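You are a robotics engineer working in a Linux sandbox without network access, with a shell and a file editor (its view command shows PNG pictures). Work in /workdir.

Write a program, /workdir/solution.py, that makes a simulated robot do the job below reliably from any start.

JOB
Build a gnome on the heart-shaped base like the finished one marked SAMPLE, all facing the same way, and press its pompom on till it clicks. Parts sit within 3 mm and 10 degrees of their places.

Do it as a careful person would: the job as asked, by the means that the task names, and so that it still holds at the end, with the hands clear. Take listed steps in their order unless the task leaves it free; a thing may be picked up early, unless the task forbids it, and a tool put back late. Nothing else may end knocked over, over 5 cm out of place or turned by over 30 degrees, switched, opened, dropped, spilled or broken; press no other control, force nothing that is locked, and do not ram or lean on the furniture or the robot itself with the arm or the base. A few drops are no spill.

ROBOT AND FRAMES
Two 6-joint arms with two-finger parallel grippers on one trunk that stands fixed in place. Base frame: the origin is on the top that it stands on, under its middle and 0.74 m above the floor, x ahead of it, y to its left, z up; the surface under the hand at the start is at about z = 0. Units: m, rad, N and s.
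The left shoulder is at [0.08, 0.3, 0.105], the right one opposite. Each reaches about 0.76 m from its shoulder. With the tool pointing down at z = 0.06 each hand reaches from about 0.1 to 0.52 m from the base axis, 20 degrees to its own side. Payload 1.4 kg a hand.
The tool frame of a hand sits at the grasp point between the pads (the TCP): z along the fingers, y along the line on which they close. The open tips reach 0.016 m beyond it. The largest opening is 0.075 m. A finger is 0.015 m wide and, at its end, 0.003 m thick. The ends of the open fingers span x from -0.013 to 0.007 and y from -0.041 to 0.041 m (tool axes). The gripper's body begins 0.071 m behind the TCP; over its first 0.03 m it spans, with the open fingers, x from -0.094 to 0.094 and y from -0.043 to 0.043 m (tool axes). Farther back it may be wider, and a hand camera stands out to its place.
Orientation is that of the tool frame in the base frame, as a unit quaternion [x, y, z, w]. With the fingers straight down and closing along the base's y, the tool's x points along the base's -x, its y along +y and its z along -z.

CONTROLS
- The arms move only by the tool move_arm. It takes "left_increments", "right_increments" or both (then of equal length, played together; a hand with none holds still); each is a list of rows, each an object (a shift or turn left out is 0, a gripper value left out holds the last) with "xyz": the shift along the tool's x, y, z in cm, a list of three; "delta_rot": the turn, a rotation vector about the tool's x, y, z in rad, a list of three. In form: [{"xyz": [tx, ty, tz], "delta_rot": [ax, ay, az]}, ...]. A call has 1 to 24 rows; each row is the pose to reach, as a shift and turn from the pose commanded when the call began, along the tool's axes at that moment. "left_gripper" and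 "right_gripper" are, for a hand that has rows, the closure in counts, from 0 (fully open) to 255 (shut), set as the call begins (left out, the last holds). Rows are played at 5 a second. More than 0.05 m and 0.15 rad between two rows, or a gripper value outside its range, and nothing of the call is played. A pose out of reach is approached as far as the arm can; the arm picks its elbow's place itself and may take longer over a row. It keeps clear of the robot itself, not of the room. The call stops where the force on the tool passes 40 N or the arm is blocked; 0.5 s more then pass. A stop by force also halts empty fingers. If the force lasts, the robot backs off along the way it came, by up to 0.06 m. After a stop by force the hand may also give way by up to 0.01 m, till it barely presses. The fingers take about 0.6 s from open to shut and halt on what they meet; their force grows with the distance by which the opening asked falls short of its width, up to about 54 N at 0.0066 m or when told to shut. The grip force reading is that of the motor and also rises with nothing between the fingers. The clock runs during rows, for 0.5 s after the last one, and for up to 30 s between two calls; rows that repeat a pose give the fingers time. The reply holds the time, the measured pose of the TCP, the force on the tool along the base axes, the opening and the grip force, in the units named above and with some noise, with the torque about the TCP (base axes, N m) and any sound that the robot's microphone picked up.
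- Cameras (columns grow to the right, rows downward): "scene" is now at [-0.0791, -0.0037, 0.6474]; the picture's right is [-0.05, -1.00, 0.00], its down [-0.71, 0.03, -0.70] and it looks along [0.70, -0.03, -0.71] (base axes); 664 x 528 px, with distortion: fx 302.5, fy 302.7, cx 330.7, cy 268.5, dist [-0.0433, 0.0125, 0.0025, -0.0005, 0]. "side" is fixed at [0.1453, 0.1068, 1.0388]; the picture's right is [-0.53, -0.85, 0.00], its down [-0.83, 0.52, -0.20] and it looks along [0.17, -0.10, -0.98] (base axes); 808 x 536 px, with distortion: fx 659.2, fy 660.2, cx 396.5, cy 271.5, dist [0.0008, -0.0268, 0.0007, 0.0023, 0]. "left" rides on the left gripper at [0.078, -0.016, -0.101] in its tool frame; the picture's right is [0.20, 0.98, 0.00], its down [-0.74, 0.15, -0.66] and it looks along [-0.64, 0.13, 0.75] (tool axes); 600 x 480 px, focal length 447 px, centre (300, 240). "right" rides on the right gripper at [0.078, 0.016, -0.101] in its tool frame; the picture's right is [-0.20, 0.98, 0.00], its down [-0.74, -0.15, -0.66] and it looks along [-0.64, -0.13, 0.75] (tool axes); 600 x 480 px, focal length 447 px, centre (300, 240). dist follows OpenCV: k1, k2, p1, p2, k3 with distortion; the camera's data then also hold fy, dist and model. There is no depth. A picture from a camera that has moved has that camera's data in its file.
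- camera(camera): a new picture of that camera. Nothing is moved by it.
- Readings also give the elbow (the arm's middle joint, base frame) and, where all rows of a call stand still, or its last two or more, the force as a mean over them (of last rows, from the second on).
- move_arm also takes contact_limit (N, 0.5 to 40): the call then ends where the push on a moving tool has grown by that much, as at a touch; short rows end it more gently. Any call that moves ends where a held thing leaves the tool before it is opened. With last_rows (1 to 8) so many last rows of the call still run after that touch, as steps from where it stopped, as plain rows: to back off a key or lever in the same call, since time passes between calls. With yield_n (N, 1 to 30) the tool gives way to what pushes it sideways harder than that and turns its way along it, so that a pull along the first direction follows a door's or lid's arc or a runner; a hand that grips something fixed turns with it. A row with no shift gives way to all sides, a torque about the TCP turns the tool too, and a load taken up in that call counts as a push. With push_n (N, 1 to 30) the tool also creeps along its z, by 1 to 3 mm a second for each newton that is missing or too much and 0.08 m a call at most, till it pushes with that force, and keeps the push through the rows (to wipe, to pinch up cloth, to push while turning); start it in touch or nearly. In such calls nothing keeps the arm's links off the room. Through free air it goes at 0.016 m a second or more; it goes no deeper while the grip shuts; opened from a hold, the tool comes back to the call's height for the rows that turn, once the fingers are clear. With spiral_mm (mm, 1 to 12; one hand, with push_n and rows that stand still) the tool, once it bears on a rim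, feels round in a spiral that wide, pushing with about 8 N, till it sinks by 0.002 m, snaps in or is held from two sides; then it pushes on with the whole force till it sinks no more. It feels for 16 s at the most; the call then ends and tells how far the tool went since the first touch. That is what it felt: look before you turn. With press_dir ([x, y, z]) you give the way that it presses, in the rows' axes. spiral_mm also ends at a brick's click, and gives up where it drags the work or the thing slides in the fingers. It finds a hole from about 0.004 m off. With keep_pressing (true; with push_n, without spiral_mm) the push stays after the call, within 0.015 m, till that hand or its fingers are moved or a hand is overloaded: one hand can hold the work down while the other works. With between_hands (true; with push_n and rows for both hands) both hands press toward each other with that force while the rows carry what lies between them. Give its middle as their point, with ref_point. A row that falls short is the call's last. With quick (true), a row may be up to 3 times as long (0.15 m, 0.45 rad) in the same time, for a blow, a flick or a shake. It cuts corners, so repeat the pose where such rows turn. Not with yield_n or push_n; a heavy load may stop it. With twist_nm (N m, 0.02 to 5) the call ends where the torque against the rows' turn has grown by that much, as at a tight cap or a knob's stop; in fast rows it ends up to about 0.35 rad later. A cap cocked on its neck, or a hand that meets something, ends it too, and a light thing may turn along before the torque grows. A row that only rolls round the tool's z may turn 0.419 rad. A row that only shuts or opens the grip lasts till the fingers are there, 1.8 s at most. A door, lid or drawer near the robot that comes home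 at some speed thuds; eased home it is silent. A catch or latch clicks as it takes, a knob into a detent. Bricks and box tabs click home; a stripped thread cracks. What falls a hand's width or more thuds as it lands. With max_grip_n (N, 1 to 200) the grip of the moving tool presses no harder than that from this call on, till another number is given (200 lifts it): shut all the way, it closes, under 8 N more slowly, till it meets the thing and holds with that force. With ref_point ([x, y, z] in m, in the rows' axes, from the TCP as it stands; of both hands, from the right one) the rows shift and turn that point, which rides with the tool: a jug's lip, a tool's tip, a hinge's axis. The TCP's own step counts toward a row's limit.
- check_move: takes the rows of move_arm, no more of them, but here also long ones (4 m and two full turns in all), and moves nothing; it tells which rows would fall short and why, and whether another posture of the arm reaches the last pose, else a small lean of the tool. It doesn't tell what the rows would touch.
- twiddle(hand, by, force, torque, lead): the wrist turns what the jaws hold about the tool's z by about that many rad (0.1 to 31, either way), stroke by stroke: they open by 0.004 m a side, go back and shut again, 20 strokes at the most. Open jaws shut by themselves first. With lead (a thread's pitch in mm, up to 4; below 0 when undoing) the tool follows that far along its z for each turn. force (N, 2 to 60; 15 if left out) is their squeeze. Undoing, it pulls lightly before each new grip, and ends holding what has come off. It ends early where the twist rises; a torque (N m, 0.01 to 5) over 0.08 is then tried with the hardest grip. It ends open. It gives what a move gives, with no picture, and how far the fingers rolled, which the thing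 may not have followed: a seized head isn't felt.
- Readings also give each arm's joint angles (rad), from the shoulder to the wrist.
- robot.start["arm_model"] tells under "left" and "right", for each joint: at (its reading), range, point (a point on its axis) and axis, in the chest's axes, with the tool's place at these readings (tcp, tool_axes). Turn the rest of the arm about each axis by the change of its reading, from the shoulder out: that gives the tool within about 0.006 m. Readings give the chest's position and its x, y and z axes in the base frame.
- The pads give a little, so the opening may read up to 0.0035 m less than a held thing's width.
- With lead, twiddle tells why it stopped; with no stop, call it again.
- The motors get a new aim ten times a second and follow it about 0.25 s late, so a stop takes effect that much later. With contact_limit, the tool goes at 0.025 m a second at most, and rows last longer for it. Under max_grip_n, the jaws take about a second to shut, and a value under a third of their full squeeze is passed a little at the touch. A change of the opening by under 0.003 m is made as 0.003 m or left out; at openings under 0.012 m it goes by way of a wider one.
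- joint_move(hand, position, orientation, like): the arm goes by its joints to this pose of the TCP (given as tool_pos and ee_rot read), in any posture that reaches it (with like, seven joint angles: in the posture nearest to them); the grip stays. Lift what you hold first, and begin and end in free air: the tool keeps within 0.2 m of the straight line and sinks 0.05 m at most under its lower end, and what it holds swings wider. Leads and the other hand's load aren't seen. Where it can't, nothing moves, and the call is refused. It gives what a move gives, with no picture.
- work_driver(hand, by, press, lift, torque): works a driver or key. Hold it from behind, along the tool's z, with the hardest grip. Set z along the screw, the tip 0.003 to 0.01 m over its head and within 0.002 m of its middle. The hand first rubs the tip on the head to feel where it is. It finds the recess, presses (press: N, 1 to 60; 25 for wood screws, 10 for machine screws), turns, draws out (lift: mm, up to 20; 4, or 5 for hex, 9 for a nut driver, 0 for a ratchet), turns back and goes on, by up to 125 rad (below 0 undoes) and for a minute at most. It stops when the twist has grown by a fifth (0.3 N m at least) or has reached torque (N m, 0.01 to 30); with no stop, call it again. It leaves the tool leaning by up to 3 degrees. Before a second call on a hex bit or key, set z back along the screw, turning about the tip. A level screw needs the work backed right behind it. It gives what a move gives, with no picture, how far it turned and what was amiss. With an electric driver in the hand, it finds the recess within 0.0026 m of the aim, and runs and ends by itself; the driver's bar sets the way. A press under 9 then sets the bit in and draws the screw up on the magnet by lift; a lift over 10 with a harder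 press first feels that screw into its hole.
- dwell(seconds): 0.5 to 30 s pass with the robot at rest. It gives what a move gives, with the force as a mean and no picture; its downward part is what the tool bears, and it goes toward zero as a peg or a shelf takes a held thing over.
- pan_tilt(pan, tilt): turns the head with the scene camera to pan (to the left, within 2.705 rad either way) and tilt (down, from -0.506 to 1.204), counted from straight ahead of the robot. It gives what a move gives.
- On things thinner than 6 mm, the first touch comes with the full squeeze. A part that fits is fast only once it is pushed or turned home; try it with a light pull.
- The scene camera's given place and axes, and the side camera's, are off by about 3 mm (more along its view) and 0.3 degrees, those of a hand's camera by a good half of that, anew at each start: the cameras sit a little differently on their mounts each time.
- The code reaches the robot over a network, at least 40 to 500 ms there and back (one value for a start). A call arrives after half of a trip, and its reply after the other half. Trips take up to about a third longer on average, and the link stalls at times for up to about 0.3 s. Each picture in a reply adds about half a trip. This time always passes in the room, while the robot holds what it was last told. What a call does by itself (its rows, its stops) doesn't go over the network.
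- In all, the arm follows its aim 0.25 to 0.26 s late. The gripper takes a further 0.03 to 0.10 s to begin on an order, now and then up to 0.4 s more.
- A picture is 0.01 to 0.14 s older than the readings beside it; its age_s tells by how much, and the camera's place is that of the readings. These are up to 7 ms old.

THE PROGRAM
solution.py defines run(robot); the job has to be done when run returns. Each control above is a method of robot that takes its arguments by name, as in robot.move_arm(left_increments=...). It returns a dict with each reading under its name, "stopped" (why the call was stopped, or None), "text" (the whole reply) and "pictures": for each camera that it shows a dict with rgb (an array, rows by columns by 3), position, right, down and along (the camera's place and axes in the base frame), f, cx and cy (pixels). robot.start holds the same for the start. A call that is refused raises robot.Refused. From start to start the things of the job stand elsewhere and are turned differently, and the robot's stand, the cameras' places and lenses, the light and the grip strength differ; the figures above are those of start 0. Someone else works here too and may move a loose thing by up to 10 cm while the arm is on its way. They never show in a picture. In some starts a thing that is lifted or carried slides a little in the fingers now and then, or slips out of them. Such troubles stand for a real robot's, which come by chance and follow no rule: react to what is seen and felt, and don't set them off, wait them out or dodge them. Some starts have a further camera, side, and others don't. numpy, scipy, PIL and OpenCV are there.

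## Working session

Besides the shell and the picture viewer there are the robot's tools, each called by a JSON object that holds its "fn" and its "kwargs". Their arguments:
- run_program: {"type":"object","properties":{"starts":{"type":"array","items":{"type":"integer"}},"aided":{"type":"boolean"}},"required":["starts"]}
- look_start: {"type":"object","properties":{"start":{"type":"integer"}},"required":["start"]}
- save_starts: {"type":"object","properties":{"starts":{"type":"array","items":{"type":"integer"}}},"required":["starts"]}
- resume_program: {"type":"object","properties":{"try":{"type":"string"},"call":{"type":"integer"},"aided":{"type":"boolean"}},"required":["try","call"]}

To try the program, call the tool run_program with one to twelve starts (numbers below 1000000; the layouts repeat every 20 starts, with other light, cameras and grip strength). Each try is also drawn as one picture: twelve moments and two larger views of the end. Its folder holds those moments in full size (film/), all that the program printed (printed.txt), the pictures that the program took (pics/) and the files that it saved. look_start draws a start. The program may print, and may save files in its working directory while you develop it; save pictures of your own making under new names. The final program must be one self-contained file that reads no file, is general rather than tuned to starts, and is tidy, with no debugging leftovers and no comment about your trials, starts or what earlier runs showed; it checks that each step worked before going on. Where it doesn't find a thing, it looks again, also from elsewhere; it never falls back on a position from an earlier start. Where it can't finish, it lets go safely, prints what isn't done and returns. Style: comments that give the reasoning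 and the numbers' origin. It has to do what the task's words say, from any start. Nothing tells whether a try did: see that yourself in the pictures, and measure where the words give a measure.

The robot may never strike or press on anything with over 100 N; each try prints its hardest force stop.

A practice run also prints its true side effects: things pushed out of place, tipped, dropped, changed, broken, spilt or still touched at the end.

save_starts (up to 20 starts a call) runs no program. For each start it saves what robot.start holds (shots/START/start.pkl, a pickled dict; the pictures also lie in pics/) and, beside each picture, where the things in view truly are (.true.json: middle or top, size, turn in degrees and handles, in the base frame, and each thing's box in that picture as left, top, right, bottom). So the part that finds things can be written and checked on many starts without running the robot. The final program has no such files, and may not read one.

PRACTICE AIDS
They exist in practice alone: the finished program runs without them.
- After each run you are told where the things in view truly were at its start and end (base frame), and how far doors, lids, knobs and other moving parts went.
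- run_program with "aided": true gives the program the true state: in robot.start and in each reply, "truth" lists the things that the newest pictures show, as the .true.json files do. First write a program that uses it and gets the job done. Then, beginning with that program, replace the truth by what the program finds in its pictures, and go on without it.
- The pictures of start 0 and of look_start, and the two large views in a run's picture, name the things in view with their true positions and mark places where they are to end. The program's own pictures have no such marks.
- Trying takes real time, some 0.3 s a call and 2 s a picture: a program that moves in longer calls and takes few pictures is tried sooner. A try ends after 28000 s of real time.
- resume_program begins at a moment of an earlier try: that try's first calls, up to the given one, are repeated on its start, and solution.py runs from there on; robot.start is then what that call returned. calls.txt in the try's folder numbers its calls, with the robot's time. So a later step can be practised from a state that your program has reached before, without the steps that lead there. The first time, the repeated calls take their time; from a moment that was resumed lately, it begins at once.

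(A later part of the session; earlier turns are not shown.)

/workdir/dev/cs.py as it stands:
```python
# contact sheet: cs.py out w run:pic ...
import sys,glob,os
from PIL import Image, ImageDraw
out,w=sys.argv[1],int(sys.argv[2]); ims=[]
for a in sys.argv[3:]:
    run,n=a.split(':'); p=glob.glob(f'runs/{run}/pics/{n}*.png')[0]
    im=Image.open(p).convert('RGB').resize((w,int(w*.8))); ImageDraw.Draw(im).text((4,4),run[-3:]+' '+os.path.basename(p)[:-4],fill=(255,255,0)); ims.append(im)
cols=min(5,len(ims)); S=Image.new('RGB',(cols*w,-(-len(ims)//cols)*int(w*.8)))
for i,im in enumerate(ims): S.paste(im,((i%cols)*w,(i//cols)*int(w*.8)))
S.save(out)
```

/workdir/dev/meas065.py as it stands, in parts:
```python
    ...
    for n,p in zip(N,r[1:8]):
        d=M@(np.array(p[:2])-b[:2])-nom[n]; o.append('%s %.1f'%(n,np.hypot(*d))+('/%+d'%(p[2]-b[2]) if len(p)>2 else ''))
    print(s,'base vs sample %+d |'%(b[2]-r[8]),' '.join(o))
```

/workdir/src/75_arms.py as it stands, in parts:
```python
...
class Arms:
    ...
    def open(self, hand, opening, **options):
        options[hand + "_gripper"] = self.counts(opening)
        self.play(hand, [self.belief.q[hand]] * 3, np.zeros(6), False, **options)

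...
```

{"fn": "run_program", "kwargs": {"starts": [240,241,242,243,244,245,246,247,248,249]}}

```text
start 240: the program ran to its end; ended at 921 s after 455 calls; force stops 0; side effects: none; picture: runs/067_start240/film.png
truly, at the start (base frame, m): gnome base middle [0.349, -0.103, 0.064], turned 28.0 degrees; gnome shoe block middle [0.297, 0.305, 0.023], turned -90.0 degrees; gnome body middle [0.395, 0.215, 0.043], turned -90.0 degrees; gnome beard middle [0.395, 0.305, 0.052], turned -90.0 degrees; gnome nose middle [0.325, 0.122, 0.013], turned 130.0 degrees; gnome hat middle [0.391, -0.445, 0.075], turned -91.0 degrees; heart stake middle [0.412, -0.345, 0.054], turned -91.0 degrees; pink pompom middle [0.292, -0.369, 0.04], turned -91.0 degrees; beard board middle [0.345, 0.26, 0.041], turned -90.0 degrees; hat board middle [0.337, -0.39, 0.014], turned -91.0 degrees; sample gnome middle [0.599, -0.162, 0.121], turned -103.0 degrees
truly, at the end (base frame, m): gnome base middle [0.357, -0.079, 0.064], turned -105.0 degrees; gnome shoe block middle [0.367, -0.066, 0.028], turned -106.0 degrees; gnome body middle [0.378, -0.07, 0.064], turned 161.0 degrees; gnome beard middle [0.369, -0.067, 0.074], turned -105.0 degrees; gnome nose middle [0.346, -0.061, 0.105], turned 96.0 degrees; gnome hat middle [0.378, -0.07, 0.15], turned -105.0 degrees; heart stake middle [0.372, -0.137, 0.058], turned -105.0 degrees; pink pompom middle [0.378, -0.07, 0.2], turned -46.0 degrees; hat board middle [0.337, -0.39, 0.014], turned -91.0 degrees; beard board middle [0.344, 0.26, 0.041], turned -90.0 degrees
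The gnome is built and its pompom has clicked.

start 241: the program ran to its end; ended at 511 s after 316 calls; force stops 0; side effects: none; picture: runs/067_start241/film.png
truly, at the start (base frame, m): gnome base middle [0.259, -0.074, 0.064], turned 165.0 degrees; gnome shoe block middle [0.247, 0.255, 0.023], turned -90.0 degrees; gnome body middle [0.345, 0.165, 0.043], turned -90.0 degrees; gnome beard middle [0.345, 0.255, 0.052], turned -90.0 degrees; gnome nose middle [0.24, 0.165, 0.02], turned -90.0 degrees; gnome hat middle [0.332, -0.426, 0.075], turned -89.0 degrees; heart stake middle [0.35, -0.325, 0.054], turned -89.0 degrees; pink pompom middle [0.231, -0.352, 0.04], turned -89.0 degrees; sample gnome middle [0.522, -0.329, 0.121], turned -73.0 degrees; beard board middle [0.295, 0.21, 0.041], turned -90.0 degrees; hat board middle [0.276, -0.371, 0.014], turned -89.0 degrees
truly, at the end (base frame, m): gnome base middle [0.262, -0.073, 0.064], turned -74.0 degrees; gnome shoe block middle [0.264, -0.058, 0.028], turned -73.0 degrees; gnome body middle [0.276, -0.055, 0.064], turned -78.0 degrees; gnome beard middle [0.267, -0.058, 0.074], turned -74.0 degrees; gnome nose middle [0.244, -0.064, 0.105], turned -120.0 degrees; gnome hat middle [0.276, -0.055, 0.15], turned -74.0 degrees; heart stake middle [0.306, -0.115, 0.058], turned -74.0 degrees; pink pompom middle [0.276, -0.055, 0.2], turned 0.0 degrees; hat board middle [0.276, -0.371, 0.014], turned -89.0 degrees; beard board middle [0.295, 0.209, 0.041], turned -90.0 degrees; sample gnome middle [0.522, -0.329, 0.121], turned -73.0 degrees
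The gnome is built and its pompom has clicked.

start 242: the program ran to its end; ended at 1345 s after 767 calls; force stops 0; side effects: none; picture: runs/067_start242/film.png
truly, at the start (base frame, m): gnome base middle [0.307, -0.056, 0.064], turned -55.0 degrees; gnome shoe block middle [0.247, 0.355, 0.023], turned -90.0 degrees; gnome body middle [0.345, 0.265, 0.043], turned -90.0 degrees; gnome beard middle [0.345, 0.355, 0.052], turned -90.0 degrees; gnome nose middle [0.488, 0.102, 0.013], turned -131.0 degrees; gnome hat middle [0.311, -0.402, 0.075], turned -100.0 degrees; heart stake middle [0.347, -0.306, 0.054], turned -100.0 degrees; pink pompom middle [0.225, -0.311, 0.04], turned -100.0 degrees; beard board middle [0.295, 0.31, 0.041], turned -90.0 degrees; hat board middle [0.266, -0.338, 0.014], turned -100.0 degrees; sample gnome middle [0.54, -0.18, 0.121], turned -80.0 degrees
truly, at the end (base frame, m): gnome base middle [0.308, -0.053, 0.064], turned -79.0 degrees; gnome shoe block middle [0.311, -0.039, 0.028], turned -79.0 degrees; gnome body middle [0.324, -0.036, 0.064], turned -78.0 degrees; gnome beard middle [0.314, -0.038, 0.074], turned -79.0 degrees; gnome nose middle [0.29, -0.043, 0.105], turned -89.0 degrees; gnome hat middle [0.323, -0.036, 0.15], turned -79.0 degrees; heart stake middle [0.348, -0.098, 0.058], turned -79.0 degrees; pink pompom middle [0.323, -0.036, 0.2], turned -79.0 degrees; hat board middle [0.266, -0.338, 0.014], turned -100.0 degrees; beard board middle [0.294, 0.31, 0.041], turned -90.0 degrees; sample gnome middle [0.54, -0.18, 0.121], turned -80.0 degrees
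The gnome is built and its pompom has clicked.

start 243: the program ran to its end; ended at 669 s after 393 calls; force stops 0; side effects: none; picture: runs/067_start243/film.png
truly, at the start (base frame, m): gnome base middle [0.315, -0.006, 0.064], turned -99.0 degrees; gnome shoe block middle [0.249, 0.313, 0.023], turned -92.0 degrees; gnome body middle [0.343, 0.22, 0.043], turned -92.0 degrees; gnome beard middle [0.347, 0.31, 0.052], turned -92.0 degrees; gnome nose middle [0.292, -0.146, 0.013], turned -110.0 degrees; gnome hat middle [0.342, -0.336, 0.075], turned -71.0 degrees; heart stake middle [0.328, -0.235, 0.054], turned -71.0 degrees; pink pompom middle [0.223, -0.297, 0.04], turned -71.0 degrees; beard board middle [0.295, 0.267, 0.041], turned -92.0 degrees; sample gnome middle [0.526, -0.265, 0.121], turned -74.0 degrees; hat board middle [0.273, -0.301, 0.014], turned -71.0 degrees
truly, at the end (base frame, m): gnome base middle [0.304, 0.017, 0.064], turned -74.0 degrees; gnome shoe block middle [0.306, 0.032, 0.028], turned -74.0 degrees; gnome body middle [0.318, 0.036, 0.064], turned -74.0 degrees; gnome beard middle [0.308, 0.034, 0.074], turned -75.0 degrees; gnome nose middle [0.285, 0.027, 0.105], turned -72.0 degrees; gnome hat middle [0.318, 0.036, 0.15], turned -74.0 degrees; heart stake middle [0.347, -0.024, 0.058], turned -74.0 degrees; pink pompom middle [0.318, 0.036, 0.2], turned -45.0 degrees; beard board middle [0.295, 0.267, 0.041], turned -92.0 degrees; hat board middle [0.273, -0.301, 0.014], turned -71.0 degrees; sample gnome middle [0.526, -0.265, 0.121], turned -74.0 degrees
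The gnome is built and its pompom has clicked.

start 244: the program ran to its end; ended at 646 s after 379 calls; force stops 0; side effects: none; picture: runs/067_start244/film.png
truly, at the start (base frame, m): gnome base middle [0.357, -0.125, 0.064], turned 75.0 degrees; gnome shoe block middle [0.297, 0.205, 0.023], turned -90.0 degrees; gnome body middle [0.395, 0.115, 0.043], turned -90.0 degrees; gnome beard middle [0.395, 0.205, 0.052], turned -90.0 degrees; gnome nose middle [0.214, -0.118, 0.013], turned 69.0 degrees; gnome hat middle [0.343, -0.521, 0.075], turned -111.0 degrees; heart stake middle [0.397, -0.435, 0.054], turned -111.0 degrees; pink pompom middle [0.277, -0.415, 0.04], turned -111.0 degrees; beard board middle [0.345, 0.16, 0.041], turned -90.0 degrees; hat board middle [0.311, -0.45, 0.014], turned -111.0 degrees
truly, at the end (base frame, m): gnome base middle [0.357, -0.122, 0.064], turned -78.0 degrees; gnome shoe block middle [0.36, -0.107, 0.028], turned -78.0 degrees; gnome body middle [0.372, -0.105, 0.064], turned -81.0 degrees; gnome beard middle [0.362, -0.107, 0.074], turned -78.0 degrees; gnome nose middle [0.339, -0.112, 0.105], turned 51.0 degrees; gnome hat middle [0.372, -0.105, 0.15], turned -80.0 degrees; heart stake middle [0.397, -0.166, 0.058], turned -78.0 degrees; pink pompom middle [0.372, -0.105, 0.2], turned -42.0 degrees; hat board middle [0.311, -0.45, 0.014], turned -111.0 degrees; beard board middle [0.345, 0.16, 0.041], turned -90.0 degrees; sample gnome middle [0.598, -0.265, 0.121], turned -79.0 degrees
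The gnome is built and its pompom has clicked.

start 245: the program ran to its end; ended at 646 s after 314 calls; force stops 0; side effects: none; picture: runs/067_start245/film.png
truly, at the start (base frame, m): gnome base middle [0.325, -0.072, 0.064], turned -139.0 degrees; gnome shoe block middle [0.297, 0.305, 0.023], turned -90.0 degrees; gnome body middle [0.395, 0.215, 0.043], turned -90.0 degrees; gnome beard middle [0.395, 0.305, 0.052], turned -90.0 degrees; gnome nose middle [0.294, 0.086, 0.013], turned -132.0 degrees; gnome hat middle [0.406, -0.358, 0.075], turned -74.0 degrees; heart stake middle [0.398, -0.257, 0.054], turned -74.0 degrees; pink pompom middle [0.289, -0.312, 0.04], turned -74.0 degrees; beard board middle [0.345, 0.26, 0.041], turned -90.0 degrees; hat board middle [0.338, -0.32, 0.014], turned -74.0 degrees; sample gnome middle [0.61, -0.22, 0.121], turned -69.0 degrees
truly, at the end (base frame, m): gnome base middle [0.327, -0.072, 0.064], turned -68.0 degrees; gnome shoe block middle [0.327, -0.057, 0.028], turned -69.0 degrees; gnome body middle [0.338, -0.052, 0.064], turned -68.0 degrees; gnome beard middle [0.329, -0.056, 0.074], turned -68.0 degrees; gnome nose middle [0.308, -0.065, 0.105], turned -162.0 degrees; gnome hat middle [0.338, -0.052, 0.15], turned -69.0 degrees; heart stake middle [0.374, -0.109, 0.058], turned -68.0 degrees; pink pompom middle [0.338, -0.053, 0.2], turned -22.0 degrees; hat board middle [0.338, -0.32, 0.014], turned -74.0 degrees; beard board middle [0.345, 0.26, 0.041], turned -90.0 degrees
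The gnome is built and its pompom has clicked.

start 246: the program ran to its end; ended at 534 s after 298 calls; force stops 0; side effects: none; picture: runs/067_start246/film.png
truly, at the start (base frame, m): gnome base middle [0.31, 0.026, 0.064], turned -123.0 degrees; gnome shoe block middle [0.297, 0.405, 0.023], turned -90.0 degrees; gnome body middle [0.395, 0.315, 0.043], turned -90.0 degrees; gnome beard middle [0.395, 0.405, 0.052], turned -90.0 degrees; gnome nose middle [0.29, 0.315, 0.02], turned -90.0 degrees; gnome hat middle [0.369, -0.281, 0.075], turned -97.0 degrees; heart stake middle [0.402, -0.184, 0.054], turned -97.0 degrees; pink pompom middle [0.28, -0.193, 0.04], turned -97.0 degrees; beard board middle [0.345, 0.36, 0.041], turned -90.0 degrees; hat board middle [0.322, -0.219, 0.014], turned -97.0 degrees; sample gnome middle [0.6, -0.15, 0.121], turned -98.0 degrees
truly, at the end (base frame, m): gnome base middle [0.305, 0.027, 0.064], turned -97.0 degrees; gnome shoe block middle [0.312, 0.039, 0.028], turned -97.0 degrees; gnome body middle [0.325, 0.038, 0.064], turned -97.0 degrees; gnome beard middle [0.315, 0.04, 0.074], turned -99.0 degrees; gnome nose middle [0.292, 0.043, 0.105], turned -113.0 degrees; gnome hat middle [0.325, 0.038, 0.15], turned -97.0 degrees; heart stake middle [0.328, -0.029, 0.058], turned -97.0 degrees; pink pompom middle [0.325, 0.038, 0.2], turned -83.0 degrees; beard board middle [0.344, 0.36, 0.041], turned -90.0 degrees; hat board middle [0.322, -0.219, 0.014], turned -97.0 degrees
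The gnome is built and its pompom has clicked.

start 247: the program ran to its end; ended at 734 s after 417 calls; force stops 0; side effects: none; picture: runs/067_start247/film.png
truly, at the start (base frame, m): gnome base middle [0.305, -0.038, 0.064], turned -158.0 degrees; gnome shoe block middle [0.247, 0.255, 0.023], turned -90.0 degrees; gnome body middle [0.345, 0.165, 0.043], turned -90.0 degrees; gnome beard middle [0.345, 0.255, 0.052], turned -90.0 degrees; gnome nose middle [0.13, -0.036, 0.013], turned -146.0 degrees; gnome hat middle [0.342, -0.411, 0.075], turned -58.0 degrees; heart stake middle [0.306, -0.316, 0.054], turned -58.0 degrees; pink pompom middle [0.217, -0.4, 0.04], turned -58.0 degrees; beard board middle [0.295, 0.21, 0.041], turned -90.0 degrees; sample gnome middle [0.557, -0.306, 0.121], turned -88.0 degrees; hat board middle [0.266, -0.393, 0.014], turned -58.0 degrees
truly, at the end (base frame, m): gnome base middle [0.306, -0.039, 0.064], turned -88.0 degrees; gnome shoe block middle [0.31, -0.024, 0.028], turned -88.0 degrees; gnome body middle [0.323, -0.024, 0.064], turned -89.0 degrees; gnome beard middle [0.313, -0.024, 0.074], turned -88.0 degrees; gnome nose middle [0.29, -0.025, 0.105], turned -29.0 degrees; gnome hat middle [0.323, -0.024, 0.15], turned -88.0 degrees; heart stake middle [0.337, -0.089, 0.058], turned -88.0 degrees; pink pompom middle [0.323, -0.024, 0.2], turned 47.0 degrees; hat board middle [0.266, -0.393, 0.014], turned -58.0 degrees; beard board middle [0.295, 0.21, 0.041], turned -90.0 degrees; sample gnome middle [0.557, -0.306, 0.121], turned -88.0 degrees
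The gnome is built and its pompom has clicked.

start 248: the program ran to its end; ended at 632 s after 322 calls; force stops 0; side effects: none; picture: runs/067_start248/film.png
truly, at the start (base frame, m): gnome base middle [0.259, -0.034, 0.064], turned 10.0 degrees; gnome shoe block middle [0.247, 0.355, 0.023], turned -90.0 degrees; gnome body middle [0.345, 0.265, 0.043], turned -90.0 degrees; gnome beard middle [0.345, 0.355, 0.052], turned -90.0 degrees; gnome nose middle [0.397, 0.088, 0.013], turned -115.0 degrees; gnome hat middle [0.343, -0.357, 0.075], turned -89.0 degrees; heart stake middle [0.361, -0.257, 0.054], turned -89.0 degrees; pink pompom middle [0.242, -0.283, 0.04], turned -89.0 degrees; beard board middle [0.295, 0.31, 0.041], turned -90.0 degrees; hat board middle [0.287, -0.303, 0.014], turned -89.0 degrees; sample gnome middle [0.553, -0.22, 0.121], turned -112.0 degrees
truly, at the end (base frame, m): gnome base middle [0.257, -0.031, 0.064], turned -112.0 degrees; gnome shoe block middle [0.268, -0.02, 0.028], turned -113.0 degrees; gnome body middle [0.279, -0.025, 0.064], turned -114.0 degrees; gnome beard middle [0.27, -0.021, 0.074], turned -112.0 degrees; gnome nose middle [0.249, -0.012, 0.105], turned -143.0 degrees; gnome hat middle [0.279, -0.024, 0.15], turned -112.0 degrees; heart stake middle [0.266, -0.09, 0.058], turned -112.0 degrees; pink pompom middle [0.279, -0.024, 0.2], turned -67.0 degrees; beard board middle [0.295, 0.31, 0.041], turned -90.0 degrees; hat board middle [0.287, -0.303, 0.014], turned -89.0 degrees; sample gnome middle [0.553, -0.22, 0.121], turned -112.0 degrees
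The gnome is built and its pompom has clicked.

start 249: the program ran to its end; ended at 780 s after 397 calls; force stops 0; side effects: none; picture: runs/067_start249/film.png
truly, at the start (base frame, m): gnome base middle [0.305, 0.034, 0.064], turned 105.0 degrees; gnome shoe block middle [0.247, 0.355, 0.023], turned -90.0 degrees; gnome body middle [0.345, 0.265, 0.043], turned -90.0 degrees; gnome beard middle [0.345, 0.355, 0.052], turned -90.0 degrees; gnome nose middle [0.167, -0.036, 0.013], turned 61.0 degrees; gnome hat middle [0.324, -0.337, 0.075], turned -85.0 degrees; heart stake middle [0.334, -0.236, 0.054], turned -85.0 degrees; pink pompom middle [0.218, -0.271, 0.04], turned -85.0 degrees; beard board middle [0.295, 0.31, 0.041], turned -90.0 degrees; hat board middle [0.264, -0.287, 0.014], turned -85.0 degrees; sample gnome middle [0.571, -0.194, 0.121], turned -104.0 degrees
truly, at the end (base frame, m): gnome base middle [0.305, 0.029, 0.064], turned -104.0 degrees; gnome shoe block middle [0.314, 0.042, 0.028], turned -104.0 degrees; gnome body middle [0.326, 0.038, 0.064], turned -104.0 degrees; gnome beard middle [0.317, 0.04, 0.074], turned -105.0 degrees; gnome nose middle [0.294, 0.047, 0.105], turned 102.0 degrees; gnome hat middle [0.326, 0.038, 0.15], turned -104.0 degrees; heart stake middle [0.321, -0.029, 0.058], turned -104.0 degrees; pink pompom middle [0.326, 0.038, 0.2], turned -59.0 degrees; beard board middle [0.295, 0.31, 0.041], turned -90.0 degrees; hat board middle [0.264, -0.287, 0.014], turned -85.0 degrees; sample gnome middle [0.571, -0.194, 0.121], turned -104.0 degrees
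The gnome is built and its pompom has clicked.
```

```bash
cd /workdir; python3 - <<'E'
s=open('dev/meas065.py').read(); i=s.index('R={'); j=s.index("N=[")
R='''R={
240:[(357,-79,-105),(367,-66,-106),(378,-70,161),(369,-67,-105),(346,-61),(378,-70,-105),(372,-137,-105),(378,-70),-103],
241:[(262,-73,-74),(264,-58,-73),(276,-55,-78),(267,-58,-74),(244,-64),(276,-55,-74),(306,-115,-74),(276,-55),-73],
242:[(308,-53,-79),(311,-39,-79),(324,-36,-78),(314,-38,-79),(290,-43),(323,-36,-79),(348,-98,-79),(323,-36),-80],
243:[(304,17,-74),(306,32,-74),(318,36,-74),(308,34,-75),(285,27),(318,36,-74),(347,-24,-74),(318,36),-74],
244:[(357,-122,-78),(360,-107,-78),(372,-105,-81),(362,-107,-78),(339,-112),(372,-105,-80),(397,-166,-78),(372,-105),-79],
245:[(327,-72,-68),(327,-57,-69),(338,-52,-68),(329,-56,-68),(308,-65),(338,-52,-69),(374,-109,-68),(338,-53),-69],
246:[(305,27,-97),(312,39,-97),(325,38,-97),(315,40,-99),(292,43),(325,38,-97),(328,-29,-97),(325,38),-98],
247:[(306,-39,-88),(310,-24,-88),(323,-24,-89),(313,-24,-88),(290,-25),(323,-24,-88),(337,-89,-88),(323,-24),-88],
248:[(257,-31,-112),(268,-20,-113),(279,-25,-114),(270,-21,-112),(249,-12),(279,-24,-112),(266,-90,-112),(279,-24),-112],
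249:[(305,29,-104),(314,42,-104),(326,38,-104),(317,40,-105),(294,47),(326,38,-104),(321,-29,-104),(326,38),-104]}
'''
open('dev/meas067.py','w').write(s[:i]+R+s[j:].replace("p[2]-b[2]","(p[2]-b[2]+180)%360-180"))
E
python3 dev/meas067.py; for s in 240 241 242 243 244 245 246 247 248 249; do echo -n "$s scene pics: "; ls runs/067_start$s/pics | grep scene.png | sed 's/_scene.png//' | tr '\n' ' '; echo; done
```

```text
240 base vs sample -2 | shoes 1.2/-1 body 0.1/-94 beard 0.8/+0 nose 0.6 hat 0.1/+0 stake 0.7/+0 pompom 0.1
241 base vs sample -1 | shoes 0.1/+1 body 0.7/-4 beard 1.3/+0 nose 0.4 hat 0.7/+0 stake 0.7/+0 pompom 0.7
242 base vs sample +1 | shoes 0.9/+0 body 1.0/+1 beard 0.9/+0 nose 1.1 hat 0.2/+0 stake 0.5/+0 pompom 0.2
243 base vs sample +0 | shoes 0.1/+0 body 0.8/+0 beard 1.3/-1 nose 1.0 hat 0.8/+0 stake 0.8/+0 pompom 0.8
244 base vs sample +1 | shoes 0.1/+0 body 0.5/-3 beard 0.4/+0 nose 0.7 hat 0.5/-2 stake 0.7/+0 pompom 0.5
245 base vs sample +1 | shoes 0.4/-1 body 0.5/+0 beard 0.2/+0 nose 0.4 hat 0.5/-1 stake 0.5/+0 pompom 0.8
246 base vs sample +1 | shoes 1.3/+0 body 0.8/+0 beard 0.4/-2 nose 0.3 hat 0.8/+0 stake 1.0/+0 pompom 0.8
247 base vs sample +0 | shoes 1.7/+0 body 0.6/-1 beard 0.9/+0 nose 0.7 hat 0.6/+0 stake 1.4/+0 pompom 0.6
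248 base vs sample +0 | shoes 0.3/-1 body 0.2/-2 beard 0.3/+0 nose 0.8 hat 0.8/+0 stake 0.7/+0 pompom 0.8
249 base vs sample +0 | shoes 0.9/+0 body 0.3/+0 beard 1.1/-1 nose 0.8 hat 0.3/+0 stake 0.8/+0 pompom 0.3
240 scene pics: 000 007 033 043 135 148 181 193 
241 scene pics: 000 007 100 101 
242 scene pics: 000 007 027 477 510 516 568 574 
243 scene pics: 000 007 026 103 117 119 129 
244 scene pics: 000 007 034 045 
245 scene pics: 000 008 029 
246 scene pics: 000 007 
247 scene pics: 000 007 028 198 199 
248 scene pics: 000 007 027 113 114 
249 scene pics: 000 007 033 044 
```

View /workdir/runs/067_start240/film.png

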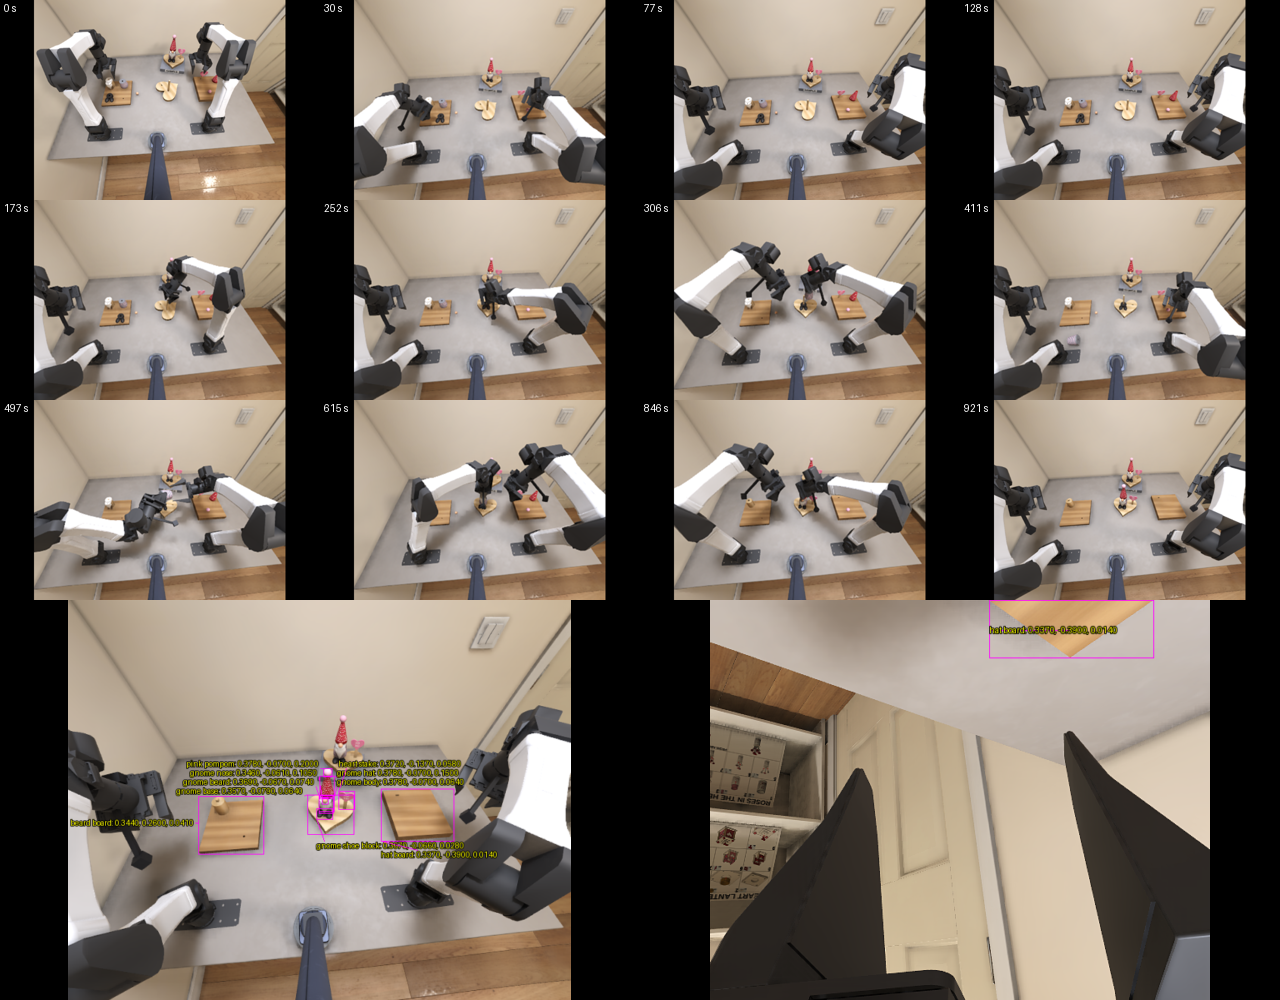

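```bash
cd /workdir && for s in 240 241 242 243 247 248; do echo "$s: $(ls runs/067_start$s/pics | grep png | sed 's/.png//; s/_left/l/; s/_right/r/; s/_scene/S/; s/_side/D/' | tr '\n' ' ' | grep -o '\(\S* \)\{0,4\}[0-9]*S \(\S* \)\{0,2\}' | tail -n +2 | tr '\n' '|')"; done; python3 dev/cs.py /tmp/a.png 400 067_start240:135 067_start240:181 067_start241:100 067_start243:103 067_start243:117 067_start242:477 067_start242:510 067_start242:568 067_start247:198 067_start248:113
```

```text
240: 018l 022l 025l 029l 033S 036l 039l |043S 046l 048l |119r 121r 123r 126r 135S 139r 140l |148S 151l 153l |155l 158l 164l 168l 181S 183l 185l |187r 189r 193S 196r 198r |
241: 079r 088r 092r 095r 100S 101S 103l |
242: 016r 018l 022l 027S 031l 034l |462l 463r 466l 467r 477S 482l 483r |491r 492r 500l 501r 510S 516S 518l |544r 552r 559r 560r 568S 574S 576l |
243: 016r 018l 022l 026S 030r 033r |085r 087r 089r 091r 103S 108r 109l |117S 119S 129S 132r 135r |
247: 016r 018l 022l 028S 032r 035r |184l 185r 189r 192r 198S 199S 202r |
248: 016r 018l 023l 027S 030l 033l |101r 104l 105r 109l 113S 114S 116l |
```

View /tmp/a.png

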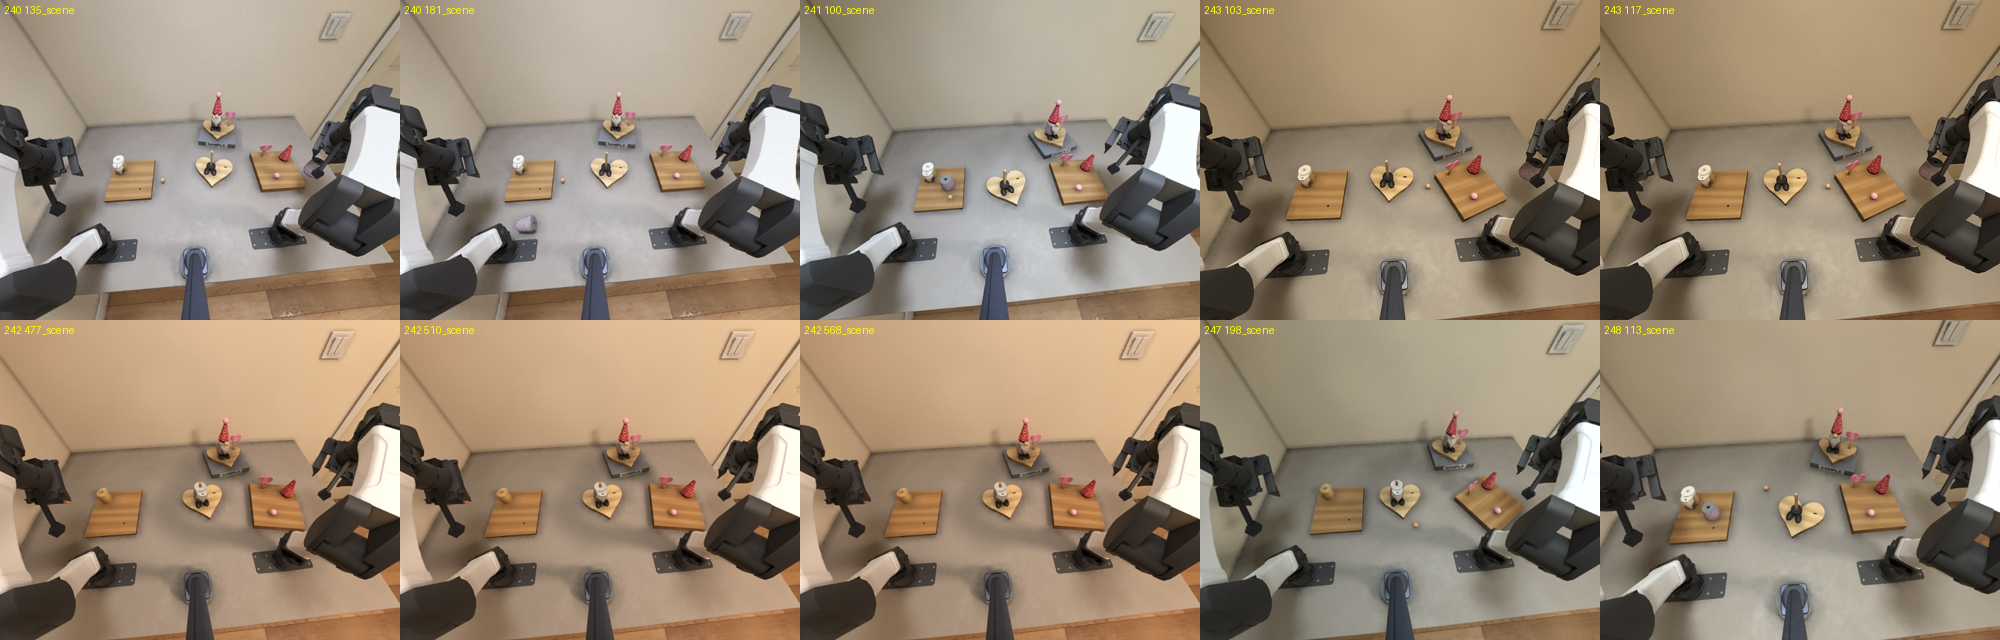

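View /workdir/runs/067_start242/film.png

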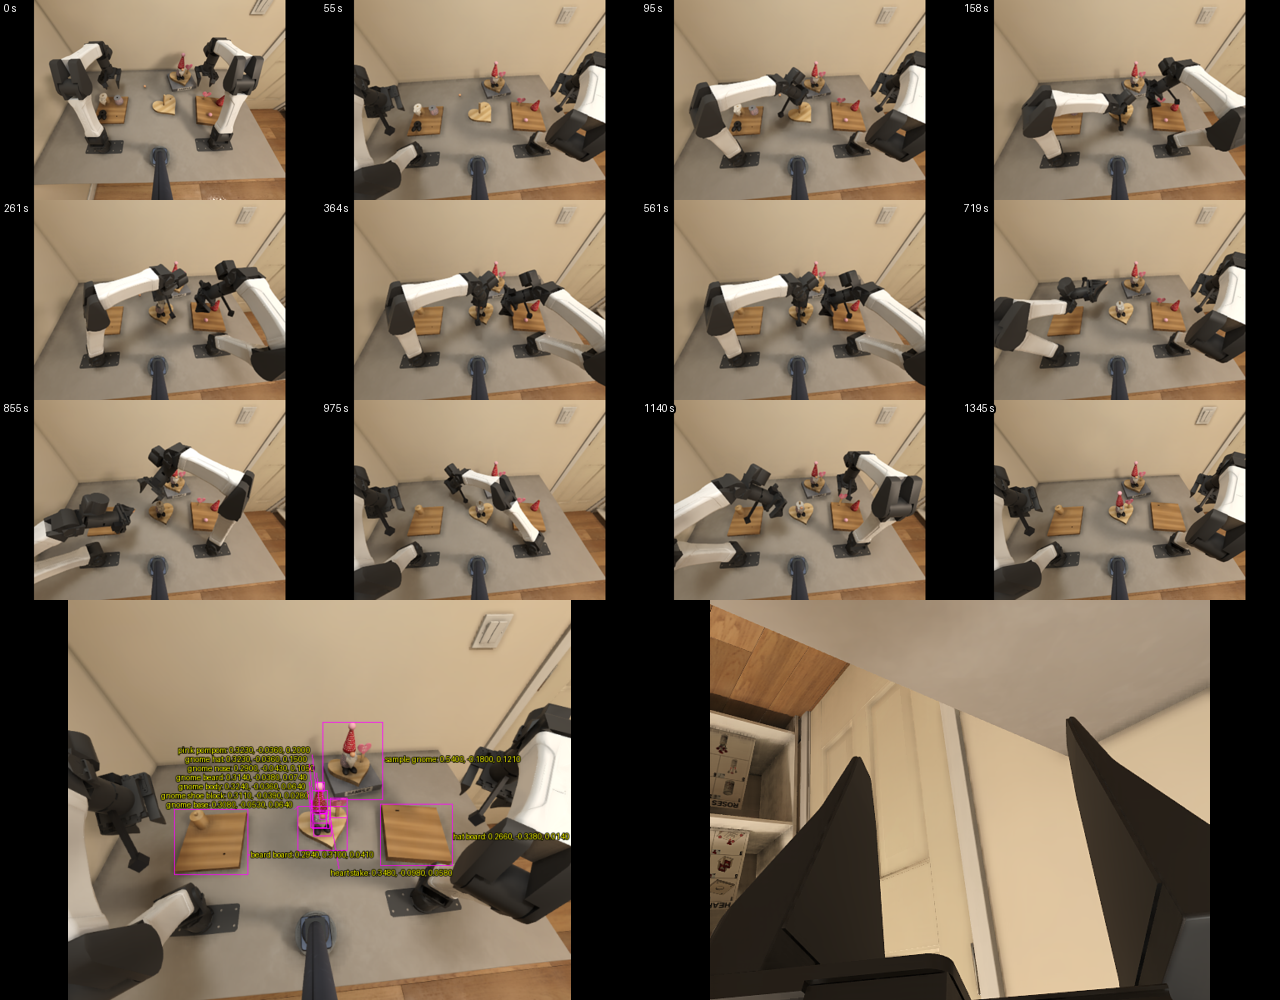

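```bash
cd /workdir && python3 dev/cs.py /tmp/a.png 400 067_start240:119 067_start240:123 067_start240:126 067_start240:139 067_start240:140 067_start240:151 067_start240:155 067_start240:158 067_start240:164 067_start240:168 067_start243:085 067_start243:089 067_start243:091 067_start243:108 067_start243:109 && python3 dev/cs.py /tmp/b.png 400 067_start242:462 067_start242:463 067_start242:466 067_start242:467 067_start242:482 067_start242:483 067_start242:491 067_start242:492 067_start242:500 067_start242:501 067_start242:518 067_start242:544 067_start242:552 067_start242:559 067_start242:560
```

```text
(no output)
```

View /tmp/a.png

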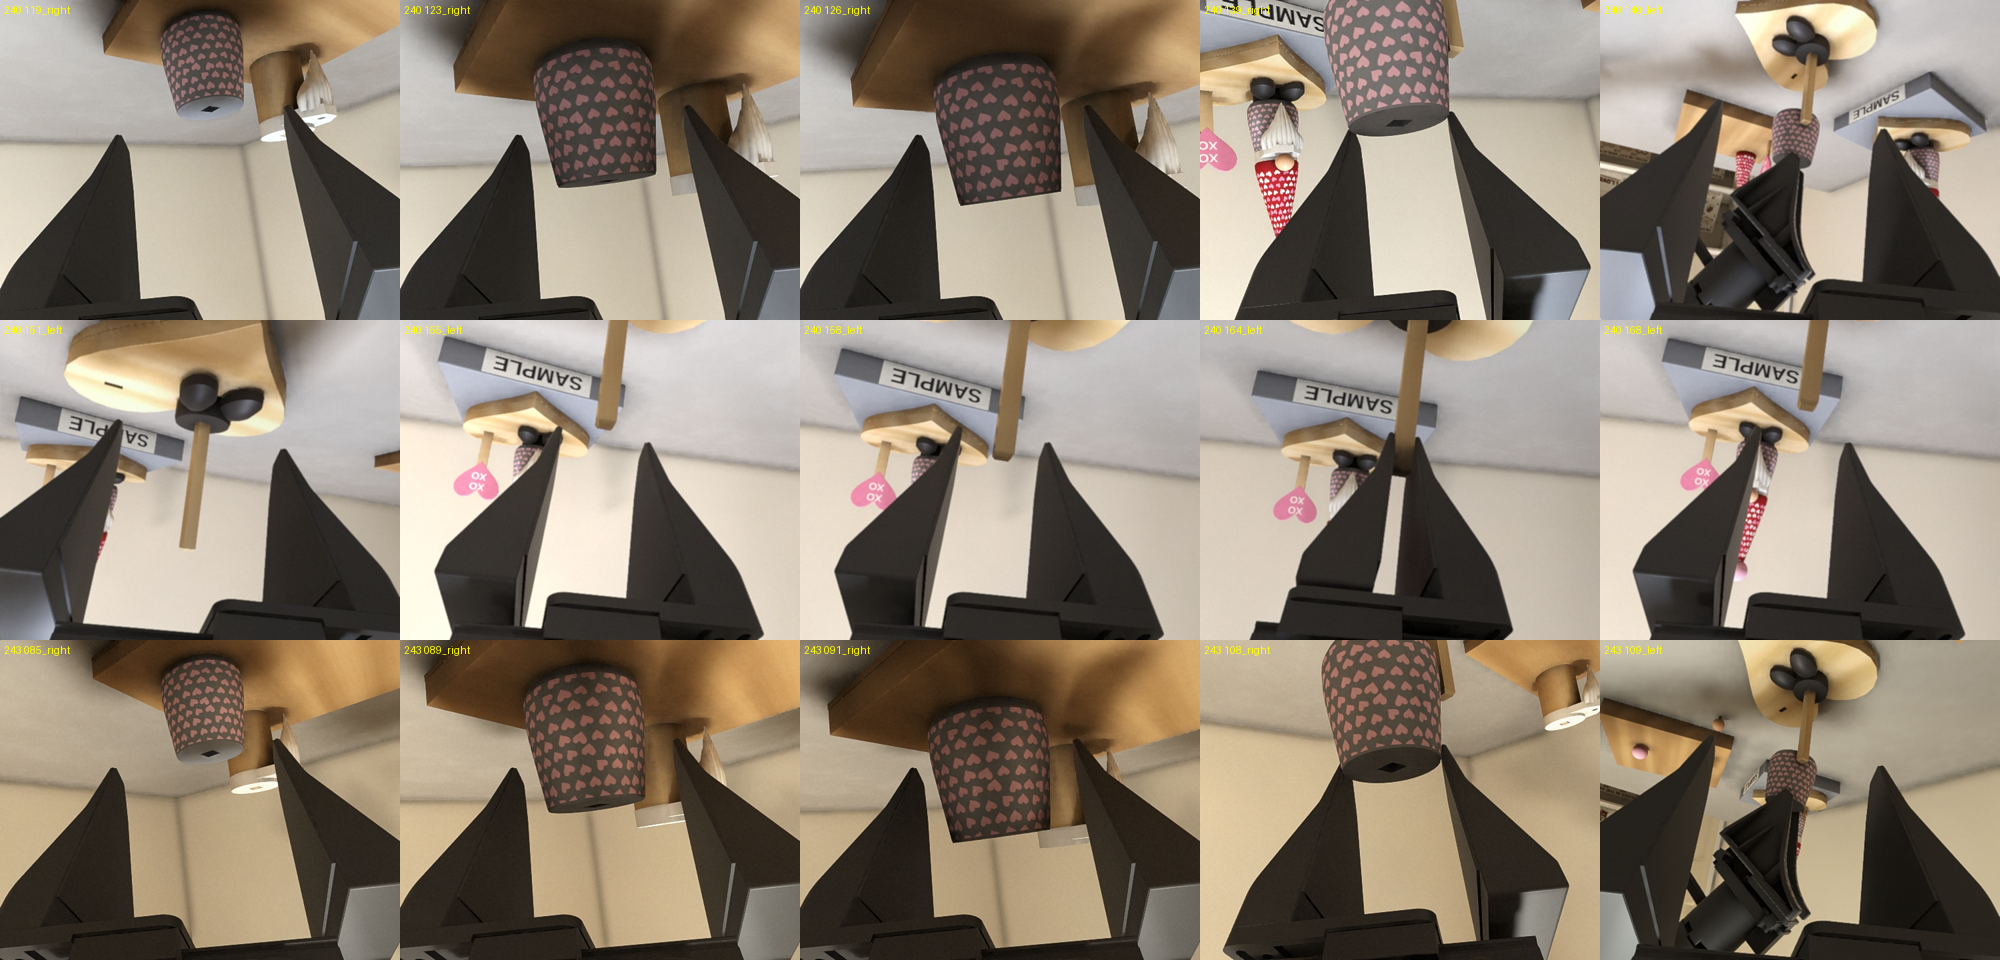

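View /tmp/b.png

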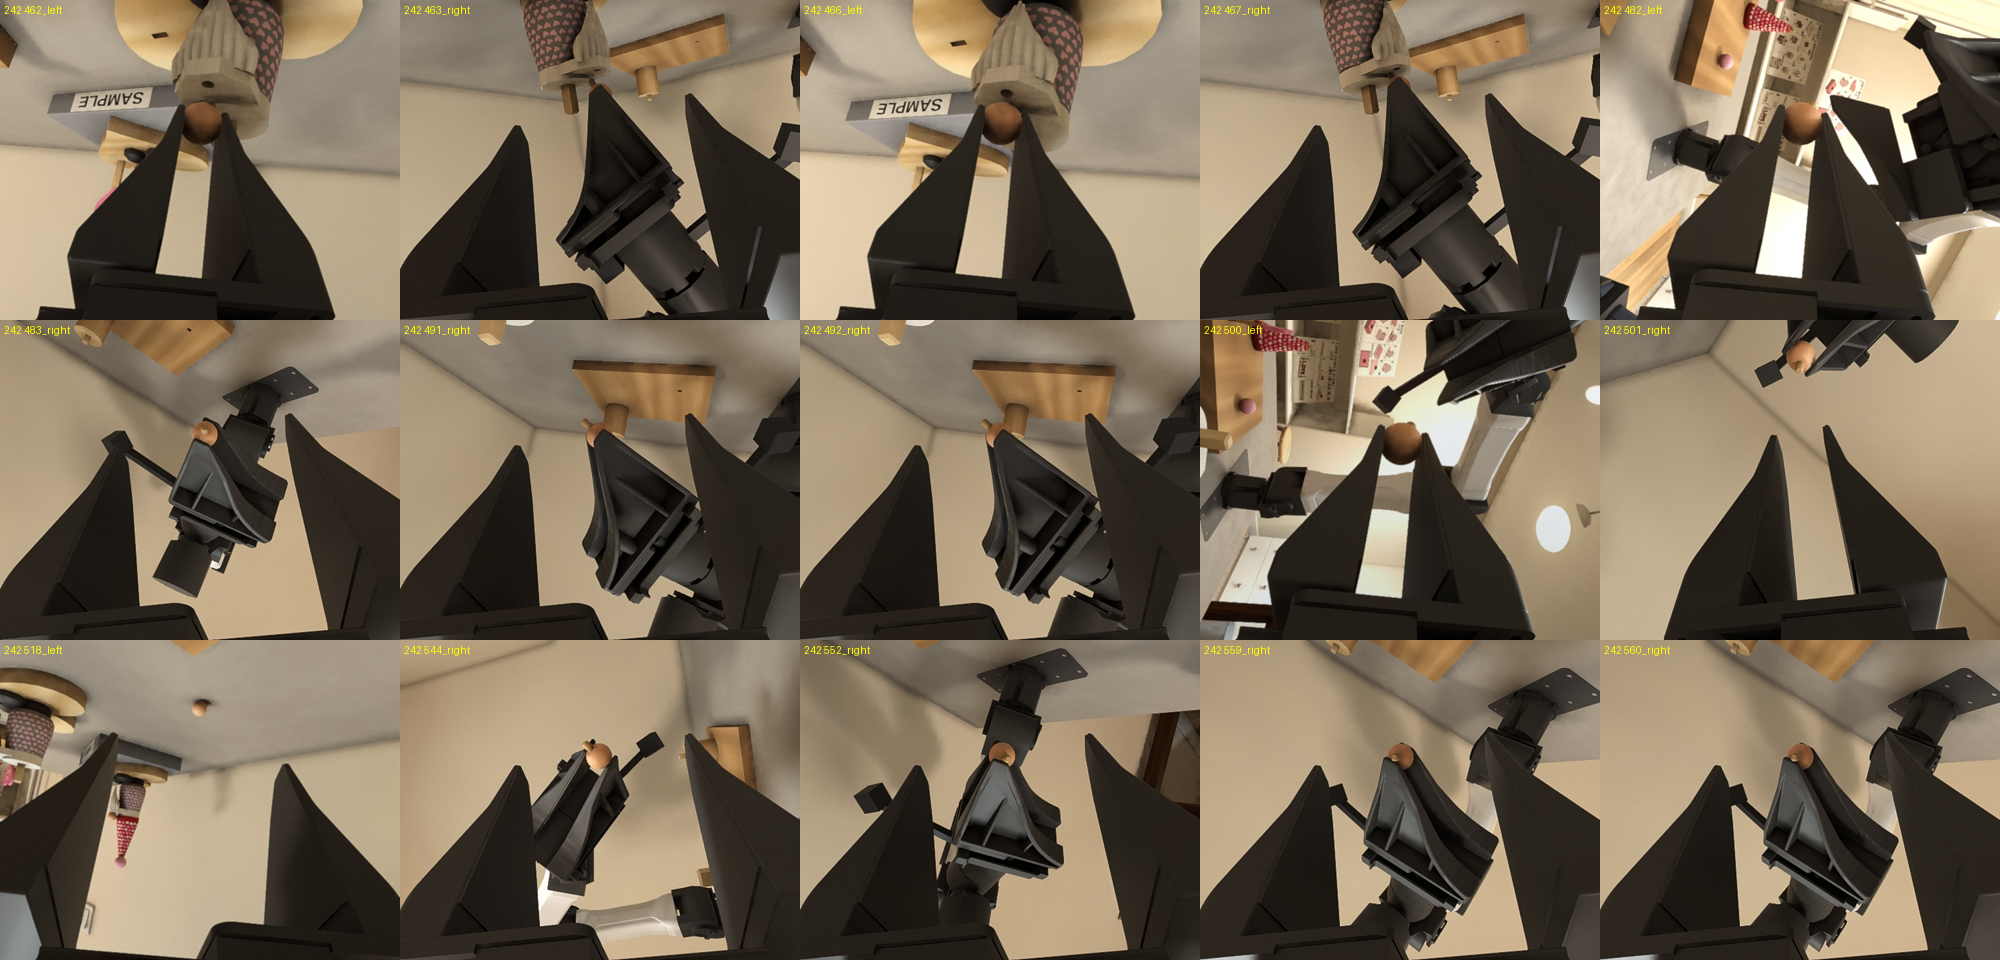

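```bash
cd /workdir && cat dev/recall.py; python3 - <<'E'
import glob
for s,lo,hi in ((240,108,175),(243,76,125)):
    L=open(f'/workdir/runs/067_start{s}/calls.txt').read().split('\n')
    print(s,' | '.join(l.replace(' s move_arm','m').replace(' s camera','C') for l in L[lo:hi]))
E
grep -n "def free_spot" -A28 src/*.py
```

```text
# recall.py run call: a solution.py that repeats that call and prints the reply's text
import sys,glob,pickle
D=pickle.load(open(glob.glob(f'runs/{sys.argv[1]}*/dbg.pkl')[0],'rb')); a=[a for n,a,r in D['moves'] if n==int(sys.argv[2])][0]
open('solution.py','w').write(f"def run(robot):\n    a={a!r}\n    print(robot.check_move(**a)['text'][:500]); t=robot.move_arm(**a)['text']; print([l[:400] for l in t.split('\\n') if 'reach' in l or 'row' in l])\n"); print(str(a)[:700])
240 109 277.1m | 110 282.7m | 111 287.2m | 112 287.4C | 113 292.5m | 114 299.3m | 115 300.4m | 116 300.6C | 117 302.1C | 118 305.9m | 119 307.0m | 120 312.6m | 121 313.7m | 122 315.6m | 123 320.4m | 124 320.6C | 125 330.0m | 126 331.3m | 127 331.5C | 128 334.1m | 129 334.4C | 130 336.1m | 131 336.3C | 132 338.0m | 133 338.1C | 134 340.3m | 135 341.7m | 136 343.2m | 137 345.7m | 138 347.6m | 139 347.8C | 140 349.7m | 141 351.2m | 142 352.7m | 143 352.9C | 144 360.1m | 145 361.6m | 146 367.3m | 147 371.5m | 148 373.0m | 149 375.5m | 150 377.0m | 151 379.0m | 152 384.6m | 153 389.4m | 154 389.6C | 155 394.1m | 156 394.2C | 157 398.8m | 158 398.9C | 159 403.4m | 160 403.6C | 161 407.2m | 162 407.4C | 163 411.3m | 164 413.5m | 165 413.7C | 166 421.2m | 167 426.5m | 168 426.7C | 169 431.9m | 170 432.1C | 171 447.0m | 172 451.1m | 173 457.2m | 174 460.1m | 175 460.3C
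243 77 156.7m | 78 158.8m | 79 161.2m | 80 163.1m | 81 168.6m | 82 172.8m | 83 172.9C | 84 178.6m | 85 179.4m | 86 185.8m | 87 185.9C | 88 187.6C | 89 191.2m | 90 192.2m | 91 197.3m | 92 199.1m | 93 204.6m | 94 205.4m | 95 205.5C | 96 208.0 s pan_tilt | 97 208.1C | 98 214.4m | 99 215.6m | 100 217.4m | 101 219.0m | 102 220.7m | 103 226.2m | 104 227.3m | 105 228.7 s pan_tilt | 106 228.8C | 107 235.7m | 108 237.7m | 109 237.8C | 110 243.2m | 111 243.3C | 112 257.5m | 113 262.3m | 114 269.6m | 115 271.2m | 116 271.3C | 117 273.9m | 118 273.9C | 119 275.7m | 120 275.8C | 121 277.4m | 122 277.5C | 123 279.0m | 124 280.5m | 125 282.9m
src/80_plans.py:273:def free_spot(belief, hand):
src/80_plans.py-274-    """A pose of the tool that has the held part, or the fingers, just over the table and far from all else."""
src/80_plans.py-275-    room, found = Room(belief, hand), []
src/80_plans.py-276-    for (x, y), pitch in product(grid(0.16, 0.5, -0.3, 0.3, 0.04), (0.2, 0.7)):
src/80_plans.py-277-        R = attitude(np.arctan2(y - arm_foot(hand)[1], x - arm_foot(hand)[0]), pitch)
src/80_plans.py-278-        T = pose(R, (x, y, 0.002 - (room.own[:, :3] @ R[2] - room.own[:, 3]).min()))
src/80_plans.py-279-        postures = column(belief, hand, T, (0, LIFT))
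src/80_plans.py-280-        if postures and room.clearance(postures[1:])[0] > 0.02:
src/80_plans.py-281-            found.append((min(solids_gap(model, spheres_at(back @ T, room.own)) for model, back in room.things), T))
src/80_plans.py-282-    if not found:
src/80_plans.py-283-        raise Trouble(f"there is no room to lay the {belief.held(hand)} down")
src/80_plans.py-284-    return max(found, key=lambda spot: spot[0])[1]
src/80_plans.py-285-
src/80_plans.py-286-
src/80_plans.py-287-# ---------------------------------------------------------------- viewpoints
src/80_plans.py-288-
src/80_plans.py-289-def aiming(R, focus, distance, dip):
src/80_plans.py-290-    """A hand camera's pose. The fingers hide its picture's lower part, so the focus goes above the middle."""
src/80_plans.py-291-    return pose(R, focus - distance * R @ unit([0, -dip, 1]))
src/80_plans.py-292-
src/80_plans.py-293-
src/80_plans.py-294-def view_merit(belief, lens, hand, q, names, focus, besides):
src/80_plans.py-295-    """How much of the named things a posture shows; best seen crosswise to cameras at `besides`."""
src/80_plans.py-296-    belief = belief.supposing(postures={hand: q})
src/80_plans.py-297-    eye = belief.pose(hand + " camera")
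src/80_plans.py-298-    merit = sum(np.log(3 + len(outline(lens, eye, MODELS[name], belief.pose(name), belief.screens(name), 4)[0]))
src/80_plans.py-299-                for name in names)
src/80_plans.py-300-    ray = unit(focus - eye[:3, 3])
src/80_plans.py-301-    if besides:
```

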